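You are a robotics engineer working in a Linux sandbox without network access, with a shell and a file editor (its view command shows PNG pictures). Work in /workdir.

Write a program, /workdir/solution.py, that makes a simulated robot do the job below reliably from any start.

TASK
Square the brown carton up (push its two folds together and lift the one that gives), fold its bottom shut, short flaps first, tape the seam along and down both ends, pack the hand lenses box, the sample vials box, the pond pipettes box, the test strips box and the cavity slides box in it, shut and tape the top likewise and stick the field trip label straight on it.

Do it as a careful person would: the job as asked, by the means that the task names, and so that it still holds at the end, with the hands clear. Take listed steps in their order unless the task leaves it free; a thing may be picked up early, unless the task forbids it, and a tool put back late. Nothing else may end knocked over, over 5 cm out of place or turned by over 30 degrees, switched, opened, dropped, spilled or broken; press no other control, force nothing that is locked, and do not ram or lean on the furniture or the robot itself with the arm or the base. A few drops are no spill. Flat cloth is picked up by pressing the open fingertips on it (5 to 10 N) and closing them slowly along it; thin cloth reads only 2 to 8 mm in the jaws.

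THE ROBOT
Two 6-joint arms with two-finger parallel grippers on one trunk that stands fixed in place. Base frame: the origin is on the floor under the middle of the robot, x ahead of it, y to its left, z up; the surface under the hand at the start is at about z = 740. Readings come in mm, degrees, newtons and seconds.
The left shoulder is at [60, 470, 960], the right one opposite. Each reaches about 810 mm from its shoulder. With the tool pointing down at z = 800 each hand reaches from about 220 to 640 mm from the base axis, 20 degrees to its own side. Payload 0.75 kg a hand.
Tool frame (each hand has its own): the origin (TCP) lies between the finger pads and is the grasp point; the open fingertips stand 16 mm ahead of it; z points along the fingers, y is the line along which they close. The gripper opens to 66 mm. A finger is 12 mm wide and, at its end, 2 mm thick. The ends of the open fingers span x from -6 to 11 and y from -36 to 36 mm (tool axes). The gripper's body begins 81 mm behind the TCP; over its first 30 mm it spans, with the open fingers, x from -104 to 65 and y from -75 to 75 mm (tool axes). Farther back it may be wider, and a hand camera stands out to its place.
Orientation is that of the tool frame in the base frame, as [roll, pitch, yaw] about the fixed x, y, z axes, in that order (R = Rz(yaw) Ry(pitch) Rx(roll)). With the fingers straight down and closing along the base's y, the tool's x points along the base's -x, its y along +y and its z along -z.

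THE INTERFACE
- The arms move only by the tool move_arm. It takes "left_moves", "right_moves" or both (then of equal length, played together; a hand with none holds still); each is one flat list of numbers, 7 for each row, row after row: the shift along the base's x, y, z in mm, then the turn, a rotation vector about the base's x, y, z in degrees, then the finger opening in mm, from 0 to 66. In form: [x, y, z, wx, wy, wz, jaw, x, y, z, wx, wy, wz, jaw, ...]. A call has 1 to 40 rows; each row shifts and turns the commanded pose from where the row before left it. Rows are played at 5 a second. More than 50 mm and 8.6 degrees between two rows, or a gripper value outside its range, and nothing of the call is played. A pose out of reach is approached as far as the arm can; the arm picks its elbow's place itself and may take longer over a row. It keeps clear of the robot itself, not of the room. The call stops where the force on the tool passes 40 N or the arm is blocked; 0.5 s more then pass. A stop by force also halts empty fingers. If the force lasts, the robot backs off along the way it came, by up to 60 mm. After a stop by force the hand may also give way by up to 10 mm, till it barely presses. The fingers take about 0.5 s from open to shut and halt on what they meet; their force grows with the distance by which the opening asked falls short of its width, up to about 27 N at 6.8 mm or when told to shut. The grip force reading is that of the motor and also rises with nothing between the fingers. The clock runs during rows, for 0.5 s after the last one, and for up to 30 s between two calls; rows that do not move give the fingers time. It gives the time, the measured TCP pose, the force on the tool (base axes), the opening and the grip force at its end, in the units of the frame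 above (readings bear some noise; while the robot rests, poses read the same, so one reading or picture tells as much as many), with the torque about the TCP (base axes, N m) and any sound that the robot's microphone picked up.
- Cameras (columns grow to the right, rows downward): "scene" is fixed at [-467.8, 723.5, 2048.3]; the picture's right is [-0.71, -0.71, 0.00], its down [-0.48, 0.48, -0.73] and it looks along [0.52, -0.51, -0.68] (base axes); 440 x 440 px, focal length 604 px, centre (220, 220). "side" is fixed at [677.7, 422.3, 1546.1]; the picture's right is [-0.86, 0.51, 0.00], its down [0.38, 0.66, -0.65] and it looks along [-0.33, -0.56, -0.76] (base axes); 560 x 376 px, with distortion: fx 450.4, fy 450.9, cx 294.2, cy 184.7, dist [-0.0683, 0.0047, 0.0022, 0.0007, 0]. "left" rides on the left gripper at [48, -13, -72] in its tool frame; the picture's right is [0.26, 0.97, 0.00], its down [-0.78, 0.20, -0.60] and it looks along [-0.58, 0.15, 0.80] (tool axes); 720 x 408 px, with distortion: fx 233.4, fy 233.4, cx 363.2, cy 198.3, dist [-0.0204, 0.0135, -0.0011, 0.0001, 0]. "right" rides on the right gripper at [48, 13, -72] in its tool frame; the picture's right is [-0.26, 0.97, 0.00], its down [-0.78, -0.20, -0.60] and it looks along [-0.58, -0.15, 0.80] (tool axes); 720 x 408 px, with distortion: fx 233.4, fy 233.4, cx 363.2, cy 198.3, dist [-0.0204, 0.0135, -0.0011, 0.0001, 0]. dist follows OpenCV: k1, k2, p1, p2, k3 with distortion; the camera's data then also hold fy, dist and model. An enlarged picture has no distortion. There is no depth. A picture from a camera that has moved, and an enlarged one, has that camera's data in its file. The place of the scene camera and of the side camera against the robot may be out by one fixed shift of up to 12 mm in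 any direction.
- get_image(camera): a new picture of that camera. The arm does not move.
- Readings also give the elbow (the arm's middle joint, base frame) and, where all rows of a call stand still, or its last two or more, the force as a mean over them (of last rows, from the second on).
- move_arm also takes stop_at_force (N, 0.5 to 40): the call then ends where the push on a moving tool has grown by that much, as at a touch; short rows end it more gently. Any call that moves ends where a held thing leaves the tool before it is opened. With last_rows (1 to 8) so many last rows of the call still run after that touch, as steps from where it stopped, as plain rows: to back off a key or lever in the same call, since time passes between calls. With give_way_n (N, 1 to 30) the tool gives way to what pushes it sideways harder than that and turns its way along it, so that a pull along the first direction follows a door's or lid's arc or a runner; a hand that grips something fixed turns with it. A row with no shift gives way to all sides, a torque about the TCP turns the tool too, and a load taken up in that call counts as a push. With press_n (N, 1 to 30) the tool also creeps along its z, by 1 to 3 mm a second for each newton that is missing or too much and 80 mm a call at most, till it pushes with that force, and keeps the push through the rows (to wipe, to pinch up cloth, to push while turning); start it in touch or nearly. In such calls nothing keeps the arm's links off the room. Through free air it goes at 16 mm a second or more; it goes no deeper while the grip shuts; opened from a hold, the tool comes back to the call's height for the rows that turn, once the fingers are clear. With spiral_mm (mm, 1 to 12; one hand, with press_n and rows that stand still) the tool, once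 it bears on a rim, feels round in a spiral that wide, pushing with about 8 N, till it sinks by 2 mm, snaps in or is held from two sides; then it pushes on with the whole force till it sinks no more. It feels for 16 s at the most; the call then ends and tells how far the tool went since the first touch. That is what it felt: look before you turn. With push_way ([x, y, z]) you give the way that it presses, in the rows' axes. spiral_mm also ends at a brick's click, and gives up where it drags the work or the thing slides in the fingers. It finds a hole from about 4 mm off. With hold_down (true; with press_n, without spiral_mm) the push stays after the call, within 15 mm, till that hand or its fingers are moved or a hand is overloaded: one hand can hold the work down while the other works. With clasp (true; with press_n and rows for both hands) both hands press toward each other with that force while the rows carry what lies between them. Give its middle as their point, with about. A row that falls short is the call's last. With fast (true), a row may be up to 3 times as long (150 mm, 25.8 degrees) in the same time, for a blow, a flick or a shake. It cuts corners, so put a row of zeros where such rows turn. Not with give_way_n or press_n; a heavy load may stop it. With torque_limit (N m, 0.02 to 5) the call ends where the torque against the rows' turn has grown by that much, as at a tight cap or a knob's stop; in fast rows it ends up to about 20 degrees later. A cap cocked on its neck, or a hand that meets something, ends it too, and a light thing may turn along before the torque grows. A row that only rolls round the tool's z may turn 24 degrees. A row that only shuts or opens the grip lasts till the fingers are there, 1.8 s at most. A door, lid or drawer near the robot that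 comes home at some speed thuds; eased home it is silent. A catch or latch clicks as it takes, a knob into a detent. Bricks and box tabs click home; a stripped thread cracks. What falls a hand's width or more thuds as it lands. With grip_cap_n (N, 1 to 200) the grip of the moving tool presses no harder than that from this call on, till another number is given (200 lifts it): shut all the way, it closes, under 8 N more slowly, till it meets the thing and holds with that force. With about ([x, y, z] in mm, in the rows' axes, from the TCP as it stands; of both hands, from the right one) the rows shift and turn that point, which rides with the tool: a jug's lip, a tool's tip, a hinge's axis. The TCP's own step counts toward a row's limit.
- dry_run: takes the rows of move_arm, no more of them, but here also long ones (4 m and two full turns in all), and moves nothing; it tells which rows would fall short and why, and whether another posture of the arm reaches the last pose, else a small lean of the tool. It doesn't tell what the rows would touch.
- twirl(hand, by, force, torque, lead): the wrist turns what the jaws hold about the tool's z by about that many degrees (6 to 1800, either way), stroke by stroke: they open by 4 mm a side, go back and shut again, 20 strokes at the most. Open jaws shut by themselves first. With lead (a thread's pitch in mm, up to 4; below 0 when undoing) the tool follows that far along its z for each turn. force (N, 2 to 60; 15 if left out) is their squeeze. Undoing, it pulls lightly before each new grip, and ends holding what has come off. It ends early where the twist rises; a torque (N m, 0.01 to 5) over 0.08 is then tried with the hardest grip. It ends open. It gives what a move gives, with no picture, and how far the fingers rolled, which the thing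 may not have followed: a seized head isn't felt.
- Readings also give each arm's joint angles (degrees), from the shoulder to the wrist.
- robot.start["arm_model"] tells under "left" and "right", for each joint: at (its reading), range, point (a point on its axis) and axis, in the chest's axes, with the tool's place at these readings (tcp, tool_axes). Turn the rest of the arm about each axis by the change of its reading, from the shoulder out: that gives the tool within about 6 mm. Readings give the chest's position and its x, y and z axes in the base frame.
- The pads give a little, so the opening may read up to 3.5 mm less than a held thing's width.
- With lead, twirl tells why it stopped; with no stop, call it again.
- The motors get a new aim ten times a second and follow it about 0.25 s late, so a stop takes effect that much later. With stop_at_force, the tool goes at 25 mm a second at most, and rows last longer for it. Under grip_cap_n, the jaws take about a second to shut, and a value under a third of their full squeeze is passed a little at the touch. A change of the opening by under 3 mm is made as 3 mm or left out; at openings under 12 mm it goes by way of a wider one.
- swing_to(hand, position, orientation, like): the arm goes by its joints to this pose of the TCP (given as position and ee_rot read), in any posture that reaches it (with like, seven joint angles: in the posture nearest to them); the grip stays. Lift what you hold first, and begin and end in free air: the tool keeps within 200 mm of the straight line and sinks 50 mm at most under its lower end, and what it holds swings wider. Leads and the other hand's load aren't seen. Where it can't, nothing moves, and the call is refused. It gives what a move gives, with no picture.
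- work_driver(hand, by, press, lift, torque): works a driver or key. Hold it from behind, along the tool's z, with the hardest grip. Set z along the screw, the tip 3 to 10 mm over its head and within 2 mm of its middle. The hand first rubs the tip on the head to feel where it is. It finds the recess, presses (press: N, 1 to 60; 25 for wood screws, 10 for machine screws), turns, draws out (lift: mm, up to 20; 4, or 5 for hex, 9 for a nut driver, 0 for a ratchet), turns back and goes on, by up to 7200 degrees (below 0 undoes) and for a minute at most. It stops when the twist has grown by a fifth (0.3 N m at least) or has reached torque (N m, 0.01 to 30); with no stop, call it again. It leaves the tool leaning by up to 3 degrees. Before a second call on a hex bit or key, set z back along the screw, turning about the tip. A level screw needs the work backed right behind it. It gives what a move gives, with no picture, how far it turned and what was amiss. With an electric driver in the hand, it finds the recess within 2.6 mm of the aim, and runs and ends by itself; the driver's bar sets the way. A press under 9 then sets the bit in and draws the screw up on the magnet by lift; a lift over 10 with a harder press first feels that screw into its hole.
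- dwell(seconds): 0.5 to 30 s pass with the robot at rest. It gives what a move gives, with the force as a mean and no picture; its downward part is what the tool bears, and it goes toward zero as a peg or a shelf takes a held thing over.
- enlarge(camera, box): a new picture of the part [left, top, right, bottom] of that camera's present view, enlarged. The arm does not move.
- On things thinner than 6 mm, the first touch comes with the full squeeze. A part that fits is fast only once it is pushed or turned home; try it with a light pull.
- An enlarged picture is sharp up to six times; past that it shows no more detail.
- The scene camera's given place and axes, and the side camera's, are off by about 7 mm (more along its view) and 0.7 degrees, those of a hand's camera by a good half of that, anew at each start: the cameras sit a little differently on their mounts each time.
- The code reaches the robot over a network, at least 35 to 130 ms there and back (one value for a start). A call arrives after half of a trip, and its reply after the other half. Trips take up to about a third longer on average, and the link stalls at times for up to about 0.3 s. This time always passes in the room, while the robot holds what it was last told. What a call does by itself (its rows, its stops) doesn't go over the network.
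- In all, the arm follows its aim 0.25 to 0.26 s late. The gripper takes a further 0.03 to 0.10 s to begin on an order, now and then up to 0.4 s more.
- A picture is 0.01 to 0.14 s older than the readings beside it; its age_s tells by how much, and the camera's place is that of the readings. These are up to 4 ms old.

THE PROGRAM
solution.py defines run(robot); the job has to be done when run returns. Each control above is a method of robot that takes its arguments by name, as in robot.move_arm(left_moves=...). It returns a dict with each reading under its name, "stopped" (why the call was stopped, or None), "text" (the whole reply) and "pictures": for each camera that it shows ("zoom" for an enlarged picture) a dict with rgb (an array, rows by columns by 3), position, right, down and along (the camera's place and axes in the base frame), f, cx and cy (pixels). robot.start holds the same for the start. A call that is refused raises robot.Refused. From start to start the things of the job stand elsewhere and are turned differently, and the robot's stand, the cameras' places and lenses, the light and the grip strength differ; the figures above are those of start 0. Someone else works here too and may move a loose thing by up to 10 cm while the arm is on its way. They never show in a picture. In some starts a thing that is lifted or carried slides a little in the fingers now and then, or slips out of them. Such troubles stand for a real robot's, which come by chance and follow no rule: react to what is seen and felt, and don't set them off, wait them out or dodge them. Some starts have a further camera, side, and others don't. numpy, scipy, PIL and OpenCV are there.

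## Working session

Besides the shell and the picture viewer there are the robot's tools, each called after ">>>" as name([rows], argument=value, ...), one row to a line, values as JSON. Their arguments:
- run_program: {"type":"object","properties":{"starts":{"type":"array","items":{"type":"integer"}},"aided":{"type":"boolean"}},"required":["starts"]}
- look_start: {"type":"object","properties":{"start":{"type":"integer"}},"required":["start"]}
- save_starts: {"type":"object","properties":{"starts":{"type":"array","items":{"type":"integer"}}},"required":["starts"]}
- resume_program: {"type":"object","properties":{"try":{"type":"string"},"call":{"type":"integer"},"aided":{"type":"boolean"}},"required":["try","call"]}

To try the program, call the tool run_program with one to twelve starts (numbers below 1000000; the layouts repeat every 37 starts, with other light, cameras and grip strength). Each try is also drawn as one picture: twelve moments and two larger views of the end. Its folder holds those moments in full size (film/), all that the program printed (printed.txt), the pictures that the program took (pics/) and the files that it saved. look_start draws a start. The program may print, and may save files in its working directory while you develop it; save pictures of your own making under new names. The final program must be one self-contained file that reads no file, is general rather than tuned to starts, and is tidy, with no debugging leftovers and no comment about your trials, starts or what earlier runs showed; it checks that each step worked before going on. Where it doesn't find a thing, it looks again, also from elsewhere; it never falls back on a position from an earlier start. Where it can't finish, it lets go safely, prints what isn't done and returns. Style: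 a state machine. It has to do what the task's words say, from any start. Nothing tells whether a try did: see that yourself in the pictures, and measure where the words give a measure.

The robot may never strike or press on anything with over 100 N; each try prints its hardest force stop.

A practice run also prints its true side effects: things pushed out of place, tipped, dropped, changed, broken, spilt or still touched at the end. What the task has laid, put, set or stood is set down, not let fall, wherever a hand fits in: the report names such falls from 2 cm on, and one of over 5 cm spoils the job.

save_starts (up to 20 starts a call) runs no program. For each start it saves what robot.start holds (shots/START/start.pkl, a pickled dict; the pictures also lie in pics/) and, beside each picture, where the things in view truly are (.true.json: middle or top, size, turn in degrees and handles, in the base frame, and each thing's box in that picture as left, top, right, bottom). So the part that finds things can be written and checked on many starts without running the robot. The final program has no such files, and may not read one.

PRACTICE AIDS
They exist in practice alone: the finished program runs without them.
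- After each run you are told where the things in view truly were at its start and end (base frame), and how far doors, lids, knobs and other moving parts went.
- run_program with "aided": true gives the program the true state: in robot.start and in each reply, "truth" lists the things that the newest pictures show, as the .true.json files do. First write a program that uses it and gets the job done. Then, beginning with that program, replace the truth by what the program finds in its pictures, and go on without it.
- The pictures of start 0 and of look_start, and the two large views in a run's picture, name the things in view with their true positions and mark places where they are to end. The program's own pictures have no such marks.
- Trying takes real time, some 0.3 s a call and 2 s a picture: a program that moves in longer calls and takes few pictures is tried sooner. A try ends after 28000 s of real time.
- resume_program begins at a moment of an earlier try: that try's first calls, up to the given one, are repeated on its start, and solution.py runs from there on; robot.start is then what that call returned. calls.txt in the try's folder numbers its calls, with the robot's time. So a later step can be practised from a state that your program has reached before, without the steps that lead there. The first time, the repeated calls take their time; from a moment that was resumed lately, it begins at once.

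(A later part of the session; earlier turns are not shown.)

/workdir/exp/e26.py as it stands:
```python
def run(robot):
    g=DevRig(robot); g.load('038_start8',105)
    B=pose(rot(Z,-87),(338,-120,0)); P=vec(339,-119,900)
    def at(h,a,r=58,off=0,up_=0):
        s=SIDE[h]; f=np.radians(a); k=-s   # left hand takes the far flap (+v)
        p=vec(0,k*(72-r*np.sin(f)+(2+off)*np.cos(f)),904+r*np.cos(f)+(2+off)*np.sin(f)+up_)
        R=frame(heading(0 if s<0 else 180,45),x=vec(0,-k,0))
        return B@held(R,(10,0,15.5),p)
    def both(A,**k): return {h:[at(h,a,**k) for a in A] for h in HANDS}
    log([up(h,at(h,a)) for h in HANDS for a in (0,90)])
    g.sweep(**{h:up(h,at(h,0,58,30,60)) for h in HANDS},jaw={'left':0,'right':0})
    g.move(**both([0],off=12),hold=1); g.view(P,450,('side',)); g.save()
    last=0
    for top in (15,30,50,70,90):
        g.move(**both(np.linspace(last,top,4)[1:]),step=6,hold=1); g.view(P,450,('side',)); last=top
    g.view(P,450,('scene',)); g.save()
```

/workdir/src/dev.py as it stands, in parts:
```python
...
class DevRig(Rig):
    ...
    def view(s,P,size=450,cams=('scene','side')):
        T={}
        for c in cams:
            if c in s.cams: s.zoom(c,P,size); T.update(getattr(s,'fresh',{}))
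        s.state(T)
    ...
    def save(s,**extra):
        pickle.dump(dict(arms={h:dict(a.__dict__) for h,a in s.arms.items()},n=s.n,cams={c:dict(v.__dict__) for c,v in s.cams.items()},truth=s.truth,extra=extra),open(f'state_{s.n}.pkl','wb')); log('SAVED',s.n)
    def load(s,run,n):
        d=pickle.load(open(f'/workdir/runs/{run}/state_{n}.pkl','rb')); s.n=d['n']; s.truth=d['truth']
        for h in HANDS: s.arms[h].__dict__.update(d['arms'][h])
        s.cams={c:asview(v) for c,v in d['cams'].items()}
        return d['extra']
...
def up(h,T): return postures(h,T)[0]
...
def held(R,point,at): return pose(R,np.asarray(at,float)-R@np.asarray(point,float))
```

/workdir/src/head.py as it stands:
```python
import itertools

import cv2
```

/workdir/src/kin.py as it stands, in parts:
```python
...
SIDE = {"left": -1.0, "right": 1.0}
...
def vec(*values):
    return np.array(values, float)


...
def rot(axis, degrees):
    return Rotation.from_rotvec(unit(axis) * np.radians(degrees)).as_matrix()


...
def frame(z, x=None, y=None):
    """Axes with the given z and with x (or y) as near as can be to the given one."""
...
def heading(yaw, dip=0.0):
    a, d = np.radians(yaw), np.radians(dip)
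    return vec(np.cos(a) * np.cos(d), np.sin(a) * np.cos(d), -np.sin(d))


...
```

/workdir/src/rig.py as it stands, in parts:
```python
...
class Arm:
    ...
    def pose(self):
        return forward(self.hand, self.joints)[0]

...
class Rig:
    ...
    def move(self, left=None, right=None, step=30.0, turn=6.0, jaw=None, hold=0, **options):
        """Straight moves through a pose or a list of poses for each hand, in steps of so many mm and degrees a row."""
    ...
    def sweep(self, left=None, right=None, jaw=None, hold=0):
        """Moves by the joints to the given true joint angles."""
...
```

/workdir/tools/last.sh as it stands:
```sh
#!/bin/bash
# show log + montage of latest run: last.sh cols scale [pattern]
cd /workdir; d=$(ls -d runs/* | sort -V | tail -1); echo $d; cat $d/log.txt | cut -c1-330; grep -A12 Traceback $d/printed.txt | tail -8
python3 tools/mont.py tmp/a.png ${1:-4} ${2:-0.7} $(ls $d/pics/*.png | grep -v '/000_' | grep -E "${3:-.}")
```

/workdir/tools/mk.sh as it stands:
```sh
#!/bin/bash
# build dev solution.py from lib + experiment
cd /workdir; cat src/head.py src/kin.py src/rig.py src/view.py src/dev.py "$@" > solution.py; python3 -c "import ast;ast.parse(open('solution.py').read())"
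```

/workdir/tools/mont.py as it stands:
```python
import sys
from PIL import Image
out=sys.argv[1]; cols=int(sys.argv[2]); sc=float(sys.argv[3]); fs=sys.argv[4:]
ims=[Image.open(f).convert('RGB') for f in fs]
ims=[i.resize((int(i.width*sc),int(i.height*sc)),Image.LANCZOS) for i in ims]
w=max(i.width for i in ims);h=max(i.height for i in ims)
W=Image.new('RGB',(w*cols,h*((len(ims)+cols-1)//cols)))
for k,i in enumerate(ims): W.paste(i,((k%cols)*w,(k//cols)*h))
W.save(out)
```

>>> resume_program(try="038_start8", call=105, aided=true)

```text
start 8: the program crashed; ended at 151 s after 0 calls; force stops 0; side effects: none; picture: runs/039_start8/film.png
truly, at the start (base frame, mm): brown carton middle [390.0, -133.0, 743.0], turned -90.0 degrees; hand lenses box middle [283.0, 62.0, 756.0], turned -134.0 degrees; brown carton inside top [350.0, -133.0, 815.0], turned -90.0 degrees; sample vials box middle [438.0, 75.0, 757.0], turned 179.0 degrees; pond pipettes box middle [421.0, 240.0, 754.0], turned -88.0 degrees; test strips box middle [286.0, 250.0, 753.0], turned -109.0 degrees; cavity slides box middle [590.0, 115.0, 751.0], turned 120.0 degrees; field trip label middle [598.0, -108.0, 815.0], turned -90.0 degrees; brown carton back wall middle [390.0, -273.0, 752.0], turned to 178.0 degrees (shut 90.0, open 0.0); brown carton back top flap middle [471.0, -273.0, 752.0], turned to 0.0 degrees (shut 90.0, open 0.0); brown carton front top flap middle [471.0, -133.0, 743.0], turned to 0.0 degrees (shut 90.0, open 0.0); brown carton left wall middle [390.0, -98.0, 750.0], turned to 2.0 degrees (shut 90.0, open 0.0); brown carton back bottom flap middle [309.0, -273.0, 752.0], turned to 0.0 degrees (shut 90.0, open 0.0); brown carton left top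 flap middle [467.0, -98.0, 750.0], turned to 0.0 degrees (shut 90.0, open 0.0); brown carton front bottom flap middle [309.0, -133.0, 743.0], turned to 0.0 degrees (shut 90.0, open 0.0); brown carton left bottom flap middle [313.0, -98.0, 750.0], turned to 0.0 degrees (shut 90.0, open 0.0)
truly, at the end (base frame, mm): brown carton middle [266.0, -120.0, 858.0], turned -87.0 degrees; hand lenses box middle [283.0, 62.0, 756.0], turned -134.0 degrees; brown carton inside top [337.0, -116.0, 898.0], turned -87.0 degrees; sample vials box middle [438.0, 75.0, 757.0], turned 179.0 degrees; pond pipettes box middle [421.0, 240.0, 754.0], turned -88.0 degrees; test strips box middle [286.0, 250.0, 753.0], turned -109.0 degrees; cavity slides box middle [590.0, 115.0, 751.0], turned 120.0 degrees; field trip label middle [598.0, -108.0, 815.0], turned -90.0 degrees; brown carton right bottom flap middle [342.0, -195.0, 916.0], turned to 62.0 degrees (shut 90.0, open 0.0); brown carton left bottom flap middle [333.0, -45.0, 915.0], turned to 64.5 degrees (shut 90.0, open 0.0); brown carton right wall middle [343.0, -226.0, 858.0], turned to 87.4 degrees (shut 90.0, open 0.0); brown carton left wall middle [333.0, -13.0, 858.0], turned to 87.4 degrees (shut 90.0, open 0.0); brown carton front bottom flap middle [266.0, -120.0, 939.0], turned to 1.1 degrees (shut 90.0, open 0.0); brown carton back bottom flap middle [410.0, -119.0, 939.0], turned to -1.5 degrees (shut 90.0, open 0.0); brown carton back wall middle [409.0, -119.0, 858.0], turned to 92.6 degrees (shut 90.0, open 0.0); brown carton left top flap middle [333.0, -13.0, 781.0], turned to 0.0 degrees (shut 90.0, open 0.0)
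truly, parts that move: brown carton back wall turns from 90 (shut) to 0 (open) degrees: 178 at the start, 91.5 to 178 on the way, 92.6 at the end; brown carton back top flap turns from 90 (shut) to 0 (open) degrees: 0 at the start, 0 to 0 on the way, 0 at the end; brown carton front top flap turns from 90 (shut) to 0 (open) degrees: 0 at the start, 0 to 0 on the way, 0 at the end; brown carton left wall turns from 90 (shut) to 0 (open) degrees: 2 at the start, 2 to 88.5 on the way, 87.4 at the end; brown carton back bottom flap turns from 90 (shut) to 0 (open) degrees: 0 at the start, -4.8 to 0 on the way, -1.5 at the end; brown carton left top flap turns from 90 (shut) to 0 (open) degrees: 0 at the start, 0 to 0 on the way, 0 at the end; brown carton front bottom flap turns from 90 (shut) to 0 (open) degrees: 0 at the start, -3.3 to 5.1 on the way, 1.1 at the end; brown carton left bottom flap turns from 90 (shut) to 0 (open) degrees: 0 at the start, 0 to 115.3 on the way, 64.5 at the end
Traceback (most recent call last):
  File "solution.py", line 515, in run
    g.sweep(**{h:up(h,at(h,0,58,30,60)) for h in HANDS},jaw={'left':0,'right':0})
                 ~~^^^^^^^^^^^^^^^^^^^^
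  File "solution.py", line 496, in up
    def up(h,T): return postures(h,T)[0]
                        ~~~~~~~~~~~~~^^^
IndexError: list index out of range
```

```bash
cd /workdir && tools/last.sh 4 0.55
```

```text
runs/039_start8
[array([50.8, 46.9, 44.5, 31.1, 54. , 43.1]), array([56.1, 40.6, 67. , 36.5, 37.6, 36.6]), array([  43.8,   -7.4,  127.6,   54.7,   41. , -176.2]), array([ 36.9,   7.3, 122.5,  63.6,  40.9, 166.9])]
  File "solution.py", line 515, in run
    g.sweep(**{h:up(h,at(h,0,58,30,60)) for h in HANDS},jaw={'left':0,'right':0})
                 ~~^^^^^^^^^^^^^^^^^^^^
  File "solution.py", line 496, in up
    def up(h,T): return postures(h,T)[0]
                        ~~~~~~~~~~~~~^^^
IndexError: list index out of range
```

View /workdir/tmp/a.png

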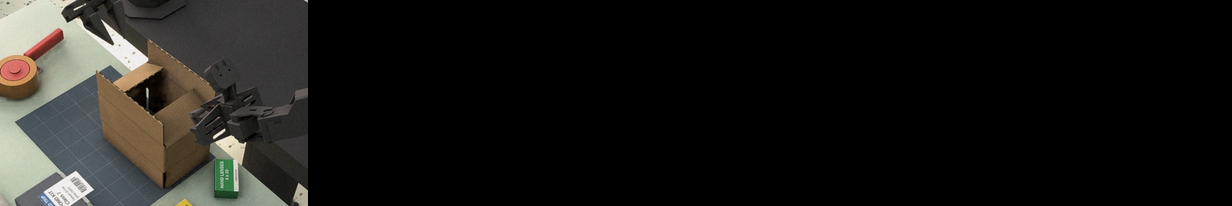

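```bash
cd /workdir && sed -i 's/k=-s  /k=s  /' exp/e26.py && tools/mk.sh exp/e26.py
```

```text
(no output)
```

>>> resume_program(try="038_start8", call=105, aided=true)

```text
start 8: the program ran to its end; ended at 167 s after 14 calls; force stops 2, the hardest at 43 N; side effects: pond box back bottom is still touched; pond box front bottom is still touched; picture: runs/040_start8/film.png
truly, at the start (base frame, mm): brown carton middle [390.0, -133.0, 743.0], turned -90.0 degrees; hand lenses box middle [283.0, 62.0, 756.0], turned -134.0 degrees; brown carton inside top [350.0, -133.0, 815.0], turned -90.0 degrees; sample vials box middle [438.0, 75.0, 757.0], turned 179.0 degrees; pond pipettes box middle [421.0, 240.0, 754.0], turned -88.0 degrees; test strips box middle [286.0, 250.0, 753.0], turned -109.0 degrees; cavity slides box middle [590.0, 115.0, 751.0], turned 120.0 degrees; field trip label middle [598.0, -108.0, 815.0], turned -90.0 degrees; brown carton back wall middle [390.0, -273.0, 752.0], turned to 178.0 degrees (shut 90.0, open 0.0); brown carton back top flap middle [471.0, -273.0, 752.0], turned to 0.0 degrees (shut 90.0, open 0.0); brown carton front top flap middle [471.0, -133.0, 743.0], turned to 0.0 degrees (shut 90.0, open 0.0); brown carton left wall middle [390.0, -98.0, 750.0], turned to 2.0 degrees (shut 90.0, open 0.0); brown carton back bottom flap middle [309.0, -273.0, 752.0], turned to 0.0 degrees (shut 90.0, open 0.0); brown carton left top flap middle [467.0, -98.0, 750.0], turned to 0.0 degrees (shut 90.0, open 0.0); brown carton front bottom flap middle [309.0, -133.0, 743.0], turned to 0.0 degrees (shut 90.0, open 0.0); brown carton left bottom flap middle [313.0, -98.0, 750.0], turned to 0.0 degrees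 (shut 90.0, open 0.0)
truly, at the end (base frame, mm): brown carton middle [266.0, -126.0, 858.0], turned -100.0 degrees; hand lenses box middle [283.0, 62.0, 756.0], turned -134.0 degrees; brown carton inside top [337.0, -138.0, 898.0], turned -100.0 degrees; sample vials box middle [438.0, 75.0, 757.0], turned 179.0 degrees; pond pipettes box middle [421.0, 240.0, 754.0], turned -88.0 degrees; test strips box middle [286.0, 250.0, 753.0], turned -109.0 degrees; cavity slides box middle [590.0, 115.0, 751.0], turned 120.0 degrees; field trip label middle [598.0, -108.0, 815.0], turned -90.0 degrees; brown carton front bottom flap middle [269.0, -126.0, 939.0], turned to 5.6 degrees (shut 90.0, open 0.0); brown carton back bottom flap middle [405.0, -151.0, 939.0], turned to 3.8 degrees (shut 90.0, open 0.0); brown carton back wall middle [407.0, -151.0, 858.0], turned to 90.2 degrees (shut 90.0, open 0.0); brown carton right bottom flap middle [323.0, -213.0, 917.0], turned to 62.0 degrees (shut 90.0, open 0.0); brown carton left bottom flap middle [350.0, -64.0, 917.0], turned to 61.1 degrees (shut 90.0, open 0.0); brown carton right wall middle [318.0, -244.0, 858.0], turned to 89.8 degrees (shut 90.0, open 0.0); brown carton left wall middle [356.0, -33.0, 858.0], turned to 89.8 degrees (shut 90.0, open 0.0); brown carton front top flap middle [265.0, -126.0, 777.0], turned to -1.0 degrees (shut 90.0, open 0.0)
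truly, parts that move: brown carton back wall turns from 90 (shut) to 0 (open) degrees: 178 at the start, 90.1 to 178 on the way, 90.2 at the end; brown carton back top flap turns from 90 (shut) to 0 (open) degrees: 0 at the start, -0.4 to 1.6 on the way, -0.4 at the end; brown carton front top flap turns from 90 (shut) to 0 (open) degrees: 0 at the start, -1 to 0.8 on the way, -1 at the end; brown carton left wall turns from 90 (shut) to 0 (open) degrees: 2 at the start, 2 to 89.9 on the way, 89.8 at the end; brown carton back bottom flap turns from 90 (shut) to 0 (open) degrees: 0 at the start, -1.5 to 6.1 on the way, 3.8 at the end; brown carton left top flap turns from 90 (shut) to 0 (open) degrees: 0 at the start, 0 to 0 on the way, 0 at the end; brown carton front bottom flap turns from 90 (shut) to 0 (open) degrees: 0 at the start, 0 to 6.1 on the way, 5.6 at the end; brown carton left bottom flap turns from 90 (shut) to 0 (open) degrees: 0 at the start, 0 to 64.5 on the way, 61.1 at the end
```

```bash
cd /workdir && tools/last.sh 4 0.55
```

```text
runs/040_start8
[array([  67.2,   27.6,   78.6,   25.9,   33.2, -126.4]), array([  60.7,   35.9,   75.5,   36.3,   31.9, -141.2]), array([28.7, 17. , 95.6, 50. , 56.3,  0.8]), array([ 32.7,  13.5, 113.2,  59.8,  45.2, -11.5])]
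106 t155 l p[ 221.8 -114.3 1028.1] e[-1.8  0.7 -4.9] F[-3. 11. -1.] w0.0 r p[ 451.2 -126.9 1028. ] e[-1.2 -1.9 -4.9] F[-9. -4. -2.] w0.0 
107 t156 l p[ 239.8 -111.8  970.5] e[-1.8  2.3 -2.5] F[ 1. -1.  4.] w0.0 r p[ 436.  -127.3  969.9] e[ 1.5 -1.4 -3.1] F[ 1. -1.  3.] w0.0 
   TRUTH {'brown carton': ([266.0, -120.0, 858.0], -87.0, 90)} Bb=-2 Bt=2 Bw=93 Fb=1 Lb=64 Lw=87 Rb=62 Rw=87
SAVED 108
109 t158 l p[ 254.7 -115.9  968.7] e[-13.9  -3.2  -2.8] F[-8. 12.  2.] w0.0 r p[ 416.9 -134.8  970. ] e[ 9.5 -7.5 -1.5] F[13.  3. -0.] w0.0 
   TRUTH {'brown carton': ([264.0, -120.0, 858.0], -93.0, 90)} Bb=6 Bt=1 Bw=90 Fb=6 Lb=61 Lw=90 Rb=62 Rw=90
111 t159 l p[ 252.1 -121.   966.7] e[-30.6  -9.1   0.5] F[-13.  15.   4.] w0.0 r p[ 412.9 -143.1  970.5] e[ 19.6 -15.    4.3] F[17.  1.  3.] w0.0 
   TRUTH {'brown carton': ([261.0, -122.0, 858.0], -96.0, 90)} Bb=6 Bw=90 Fb=6 Ft=1 Lb=61 Lw=90 Rb=62 Rw=90
113 t162 l p[ 254.3 -126.6  965.7] e[-44.4 -15.5  12. ] F[-19.  23.  13.] w0.0 r p[ 412.3 -152.5  971.3] e[ 34.9 -23.6  17.5] F[20. -3. 12.] w0.0 
   TRUTH {'brown carton': ([263.0, -124.0, 858.0], -99.0, 90)} Bb=6 Bw=90 Fb=6 Ft=0 Lb=61 Lw=90 Rb=62 Rw=90
115 t163 l p[ 253.4 -131.8  969.5] e[-55.9 -21.3  32.8] F[ 2. -5.  1.] w0.0 r p[ 414.2 -156.   970.5] e[ 47.5 -26.5  33.9] F[-4. -0. -1.] w0.0 stopped in row 6 (left hand): the force on the tool passed its limit at 40 N (the readings are from after the stop); the commanded pose is now the measured one
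   TRUTH {'brown carton': ([264.0, -125.0, 858.0], -100.0, 90)} Bb=6 Bt=-0 Bw=90 Fb=5 Lb=61 Lw=90 Rb=62 Rw=90
117 t166 l p[ 256.4 -132.3  967.7] e[-57.1 -22.   50.7] F[-1.  0.  1.] w0.0 r p[ 418.7 -156.   974.2] e[ 56.1 -26.3  57.2] F[1. 1. 2.] w0.0 stopped in row 13 (right hand): the force on the tool passed its limit at 43 N (the readings are from after the stop); the commanded pose is now the measured one
   TRUTH {'brown carton': ([266.0, -126.0, 858.0], -100.0, 90)} Bb=4 Bw=90 Fb=6 Ft=-1 Lb=61 Lw=90 Rb=62 Rw=90
   TRUTH {'brown carton': ([266.0, -126.0, 858.0], -100.0, 90)} Bb=4 Bw=90 Fb=6 Ft=-1 Lb=61 Lw=90 Rb=62 Rw=90
SAVED 119
```

View /workdir/tmp/a.png

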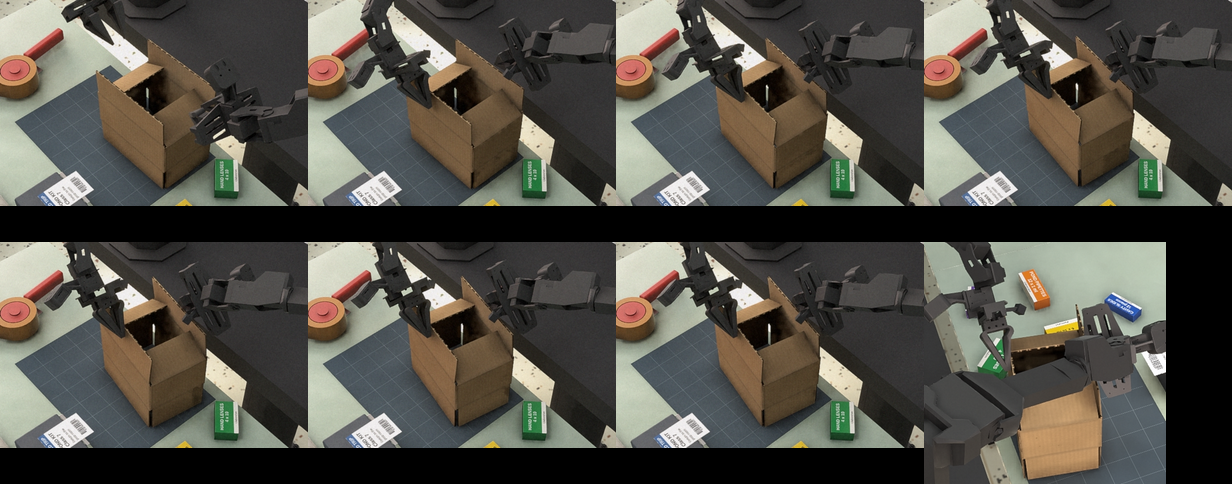

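```bash
cd /workdir
cat > exp/e27.py <<'EOF'
def run(robot):
    g=DevRig(robot); g.load('038_start8',105)
    B=pose(rot(Z,-87),(338,-120,0)); P=vec(339,-119,900)
    def at(h,a,r=58,off=0,up_=0,u=0):
        s=SIDE[h]; f=np.radians(a); k=s
        p=vec(u,k*(72-r*np.sin(f)+(2+off)*np.cos(f)),904+r*np.cos(f)+(2+off)*np.sin(f)+up_)
        R=frame(heading(0 if s<0 else 180,45),x=vec(0,-k,0))
        return B@held(R,(10,0,15.5),p)
    def wedge(z): return B@held(rot(X,-10)@frame(-Z,x=-Y),(5,0,15.5),(0,22,900+z))
    g.sweep(left=up('left',at('left',0,58,30,60,-65)),right=up('right',wedge(110)),jaw={'left':0,'right':66})
    g.move(left=at('left',0,58,15,0,-65),right=wedge(25),hold=1); g.view(P,450,('side',)); g.save()
    for z,j in ((10,66),(0,64),(-10,62),(-20,62),(-25,66)):
        g.move(right=wedge(z),jaw={'right':j},step=3); g.view(P,450,('side',))
    g.save()
EOF
tools/mk.sh exp/e27.py
```

```text
(no output)
```

>>> resume_program(try="038_start8", call=105, aided=true)

```text
start 8: the program ran to its end; ended at 166 s after 13 calls; force stops 0; side effects: pond box back bottom is still touched; pond box left bottom is still touched; pond box right bottom is still touched; picture: runs/041_start8/film.png
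truly, at the start (base frame, mm): brown carton middle [390.0, -133.0, 743.0], turned -90.0 degrees; hand lenses box middle [283.0, 62.0, 756.0], turned -134.0 degrees; brown carton inside top [350.0, -133.0, 815.0], turned -90.0 degrees; sample vials box middle [438.0, 75.0, 757.0], turned 179.0 degrees; pond pipettes box middle [421.0, 240.0, 754.0], turned -88.0 degrees; test strips box middle [286.0, 250.0, 753.0], turned -109.0 degrees; cavity slides box middle [590.0, 115.0, 751.0], turned 120.0 degrees; field trip label middle [598.0, -108.0, 815.0], turned -90.0 degrees; brown carton back wall middle [390.0, -273.0, 752.0], turned to 178.0 degrees (shut 90.0, open 0.0); brown carton back top flap middle [471.0, -273.0, 752.0], turned to 0.0 degrees (shut 90.0, open 0.0); brown carton front top flap middle [471.0, -133.0, 743.0], turned to 0.0 degrees (shut 90.0, open 0.0); brown carton left wall middle [390.0, -98.0, 750.0], turned to 2.0 degrees (shut 90.0, open 0.0); brown carton back bottom flap middle [309.0, -273.0, 752.0], turned to 0.0 degrees (shut 90.0, open 0.0); brown carton left top flap middle [467.0, -98.0, 750.0], turned to 0.0 degrees (shut 90.0, open 0.0); brown carton front bottom flap middle [309.0, -133.0, 743.0], turned to 0.0 degrees (shut 90.0, open 0.0); brown carton left bottom flap middle [313.0, -98.0, 750.0], turned to 0.0 degrees (shut 90.0, open 0.0)
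truly, at the end (base frame, mm): brown carton middle [267.0, -118.0, 858.0], turned -87.0 degrees; hand lenses box middle [283.0, 62.0, 756.0], turned -134.0 degrees; brown carton inside top [338.0, -115.0, 898.0], turned -87.0 degrees; sample vials box middle [438.0, 75.0, 757.0], turned 179.0 degrees; pond pipettes box middle [421.0, 240.0, 754.0], turned -88.0 degrees; test strips box middle [286.0, 250.0, 753.0], turned -109.0 degrees; cavity slides box middle [590.0, 115.0, 751.0], turned 120.0 degrees; field trip label middle [598.0, -108.0, 815.0], turned -90.0 degrees; brown carton back wall middle [410.0, -117.0, 858.0], turned to 92.6 degrees (shut 90.0, open 0.0); brown carton back bottom flap middle [412.0, -117.0, 939.0], turned to -1.7 degrees (shut 90.0, open 0.0); brown carton right bottom flap middle [344.0, -189.0, 898.0], turned to 92.7 degrees (shut 90.0, open 0.0); brown carton left bottom flap middle [334.0, -46.0, 896.0], turned to 96.8 degrees (shut 90.0, open 0.0); brown carton front bottom flap middle [267.0, -118.0, 939.0], turned to 0.8 degrees (shut 90.0, open 0.0); brown carton right wall middle [344.0, -225.0, 858.0], turned to 87.4 degrees (shut 90.0, open 0.0); brown carton left wall middle [333.0, -11.0, 858.0], turned to 87.4 degrees (shut 90.0, open 0.0); brown carton back top flap middle [409.0, -117.0, 777.0], turned to 1.7 degrees (shut 90.0, open 0.0)
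truly, parts that move: brown carton back wall turns from 90 (shut) to 0 (open) degrees: 178 at the start, 92.6 to 178 on the way, 92.6 at the end; brown carton back top flap turns from 90 (shut) to 0 (open) degrees: 0 at the start, 0 to 3.5 on the way, 1.7 at the end; brown carton front top flap turns from 90 (shut) to 0 (open) degrees: 0 at the start, 0 to 0 on the way, 0 at the end; brown carton left wall turns from 90 (shut) to 0 (open) degrees: 2 at the start, 2 to 87.4 on the way, 87.4 at the end; brown carton back bottom flap turns from 90 (shut) to 0 (open) degrees: 0 at the start, -1.7 to 0 on the way, -1.7 at the end; brown carton left top flap turns from 90 (shut) to 0 (open) degrees: 0 at the start, 0 to 0 on the way, 0 at the end; brown carton front bottom flap turns from 90 (shut) to 0 (open) degrees: 0 at the start, 0 to 1.1 on the way, 0.8 at the end; brown carton left bottom flap turns from 90 (shut) to 0 (open) degrees: 0 at the start, 0 to 96.8 on the way, 96.8 at the end
```

```bash
cd /workdir && tools/last.sh 4 0.55
```

```text
runs/041_start8
106 t157 l p[ 220.3  -49.4 1028.5] e[ 0.1  0.8 -4.4] F[ 1. -2. -3.] w0.0 r p[ 366.9 -119.3 1021.7] e[-0.7 -0.9 -2.7] F[-10.  -9.  -5.] w66.1 
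107 t158 l p[233.6 -47.8 969.3] e[-1.6  1.5 -3.6] F[ 1. -1.  4.] w0.0 r p[ 367.7 -118.8  936.8] e[ 0.2 -0.4 -2.6] F[1. 0. 3.] w66.1 
   TRUTH {'brown carton': ([266.0, -120.0, 858.0], -87.0, 90)} Bb=-2 Bt=2 Bw=93 Fb=1 Lb=64 Lw=87 Rb=62 Rw=87
SAVED 108
109 t160 r p[ 368.6 -118.6  927.5] e[ 1.  -0.2  3.1] F[ 0.  0. 11.] w63.6 
   TRUTH {'brown carton': ([267.0, -118.0, 858.0], -87.0, 90)} Bb=-2 Bt=2 Bw=93 Fb=1 Lb=69 Lw=87 Rb=65 Rw=87
111 t162 r p[ 370.1 -118.1  921.8] e[2.5 0.4 7.4] F[ 1. -0. 15.] w59.4 
   TRUTH {'brown carton': ([268.0, -118.0, 858.0], -87.0, 90)} Bb=-2 Bt=3 Bw=93 Fb=1 Lb=73 Lw=87 Rb=69 Rw=87
113 t163 r p[ 370.7 -118.   913.1] e[3.1 0.5 8.7] F[ 1. -0. 16.] w54.0 
   TRUTH {'brown carton': ([269.0, -118.0, 858.0], -87.0, 90)} Bb=-2 Bt=4 Bw=93 Fb=1 Lb=81 Lw=87 Rb=77 Rw=87
115 t164 r p[ 368.4 -117.4  895.9] e[0.8 1.  1.5] F[3. 4. 9.] w51.0 
   TRUTH {'brown carton': ([266.0, -118.0, 859.0], -87.0, 90)} Bb=-2 Bt=1 Bw=93 Fb=1 Lb=95 Lw=87 Rb=91 Rw=87
117 t166 r p[ 368.9 -117.4  893.6] e[1.3 1.1 4.2] F[ 4.  5. 13.] w51.0 
   TRUTH {'brown carton': ([267.0, -118.0, 858.0], -87.0, 90)} Bb=-2 Bt=2 Bw=93 Fb=1 Lb=97 Lw=87 Rb=93 Rw=87
SAVED 118
```

View /workdir/tmp/a.png

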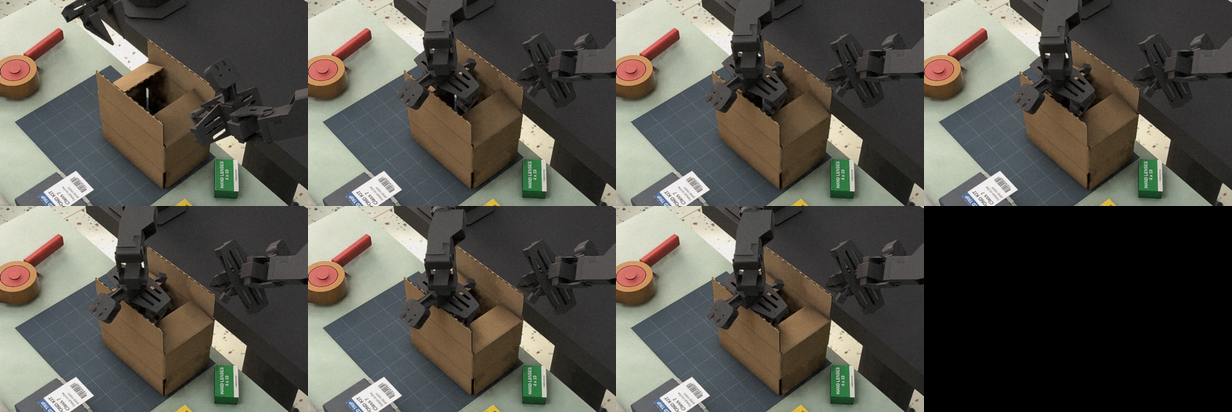

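```bash
cd /workdir; ls; ls exp src tools; wc -l src/*.py
```

```text
exp
pics
runs
shots
solution.py
src
start0
tmp
tools
exp:
cal.py
clasp.py
e1.py
e10.py
e11.py
e12.py
e13.py
e14.py
e15.py
e16.py
e17.py
e18.py
e19.py
e2.py
e20.py
e21.py
e22.py
e23.py
e24.py
e25.py
e26.py
e27.py
e3.py
e4.py
e5.py
e6.py
e7.py
e8.py
e9.py
survey.py

src:
dev.py
dev_motion.py
head.py
kin.py
rig.py
view.py

tools:
calba.py
caldirect.py
calfit.py
calmodel.py
last.sh
lay.py
lib.py
mk.sh
mont.py
orth.py
plan.py
summ.py
   56 src/dev.py
  107 src/dev_motion.py
    3 src/head.py
  143 src/kin.py
  171 src/rig.py
  131 src/view.py
  611 total
```

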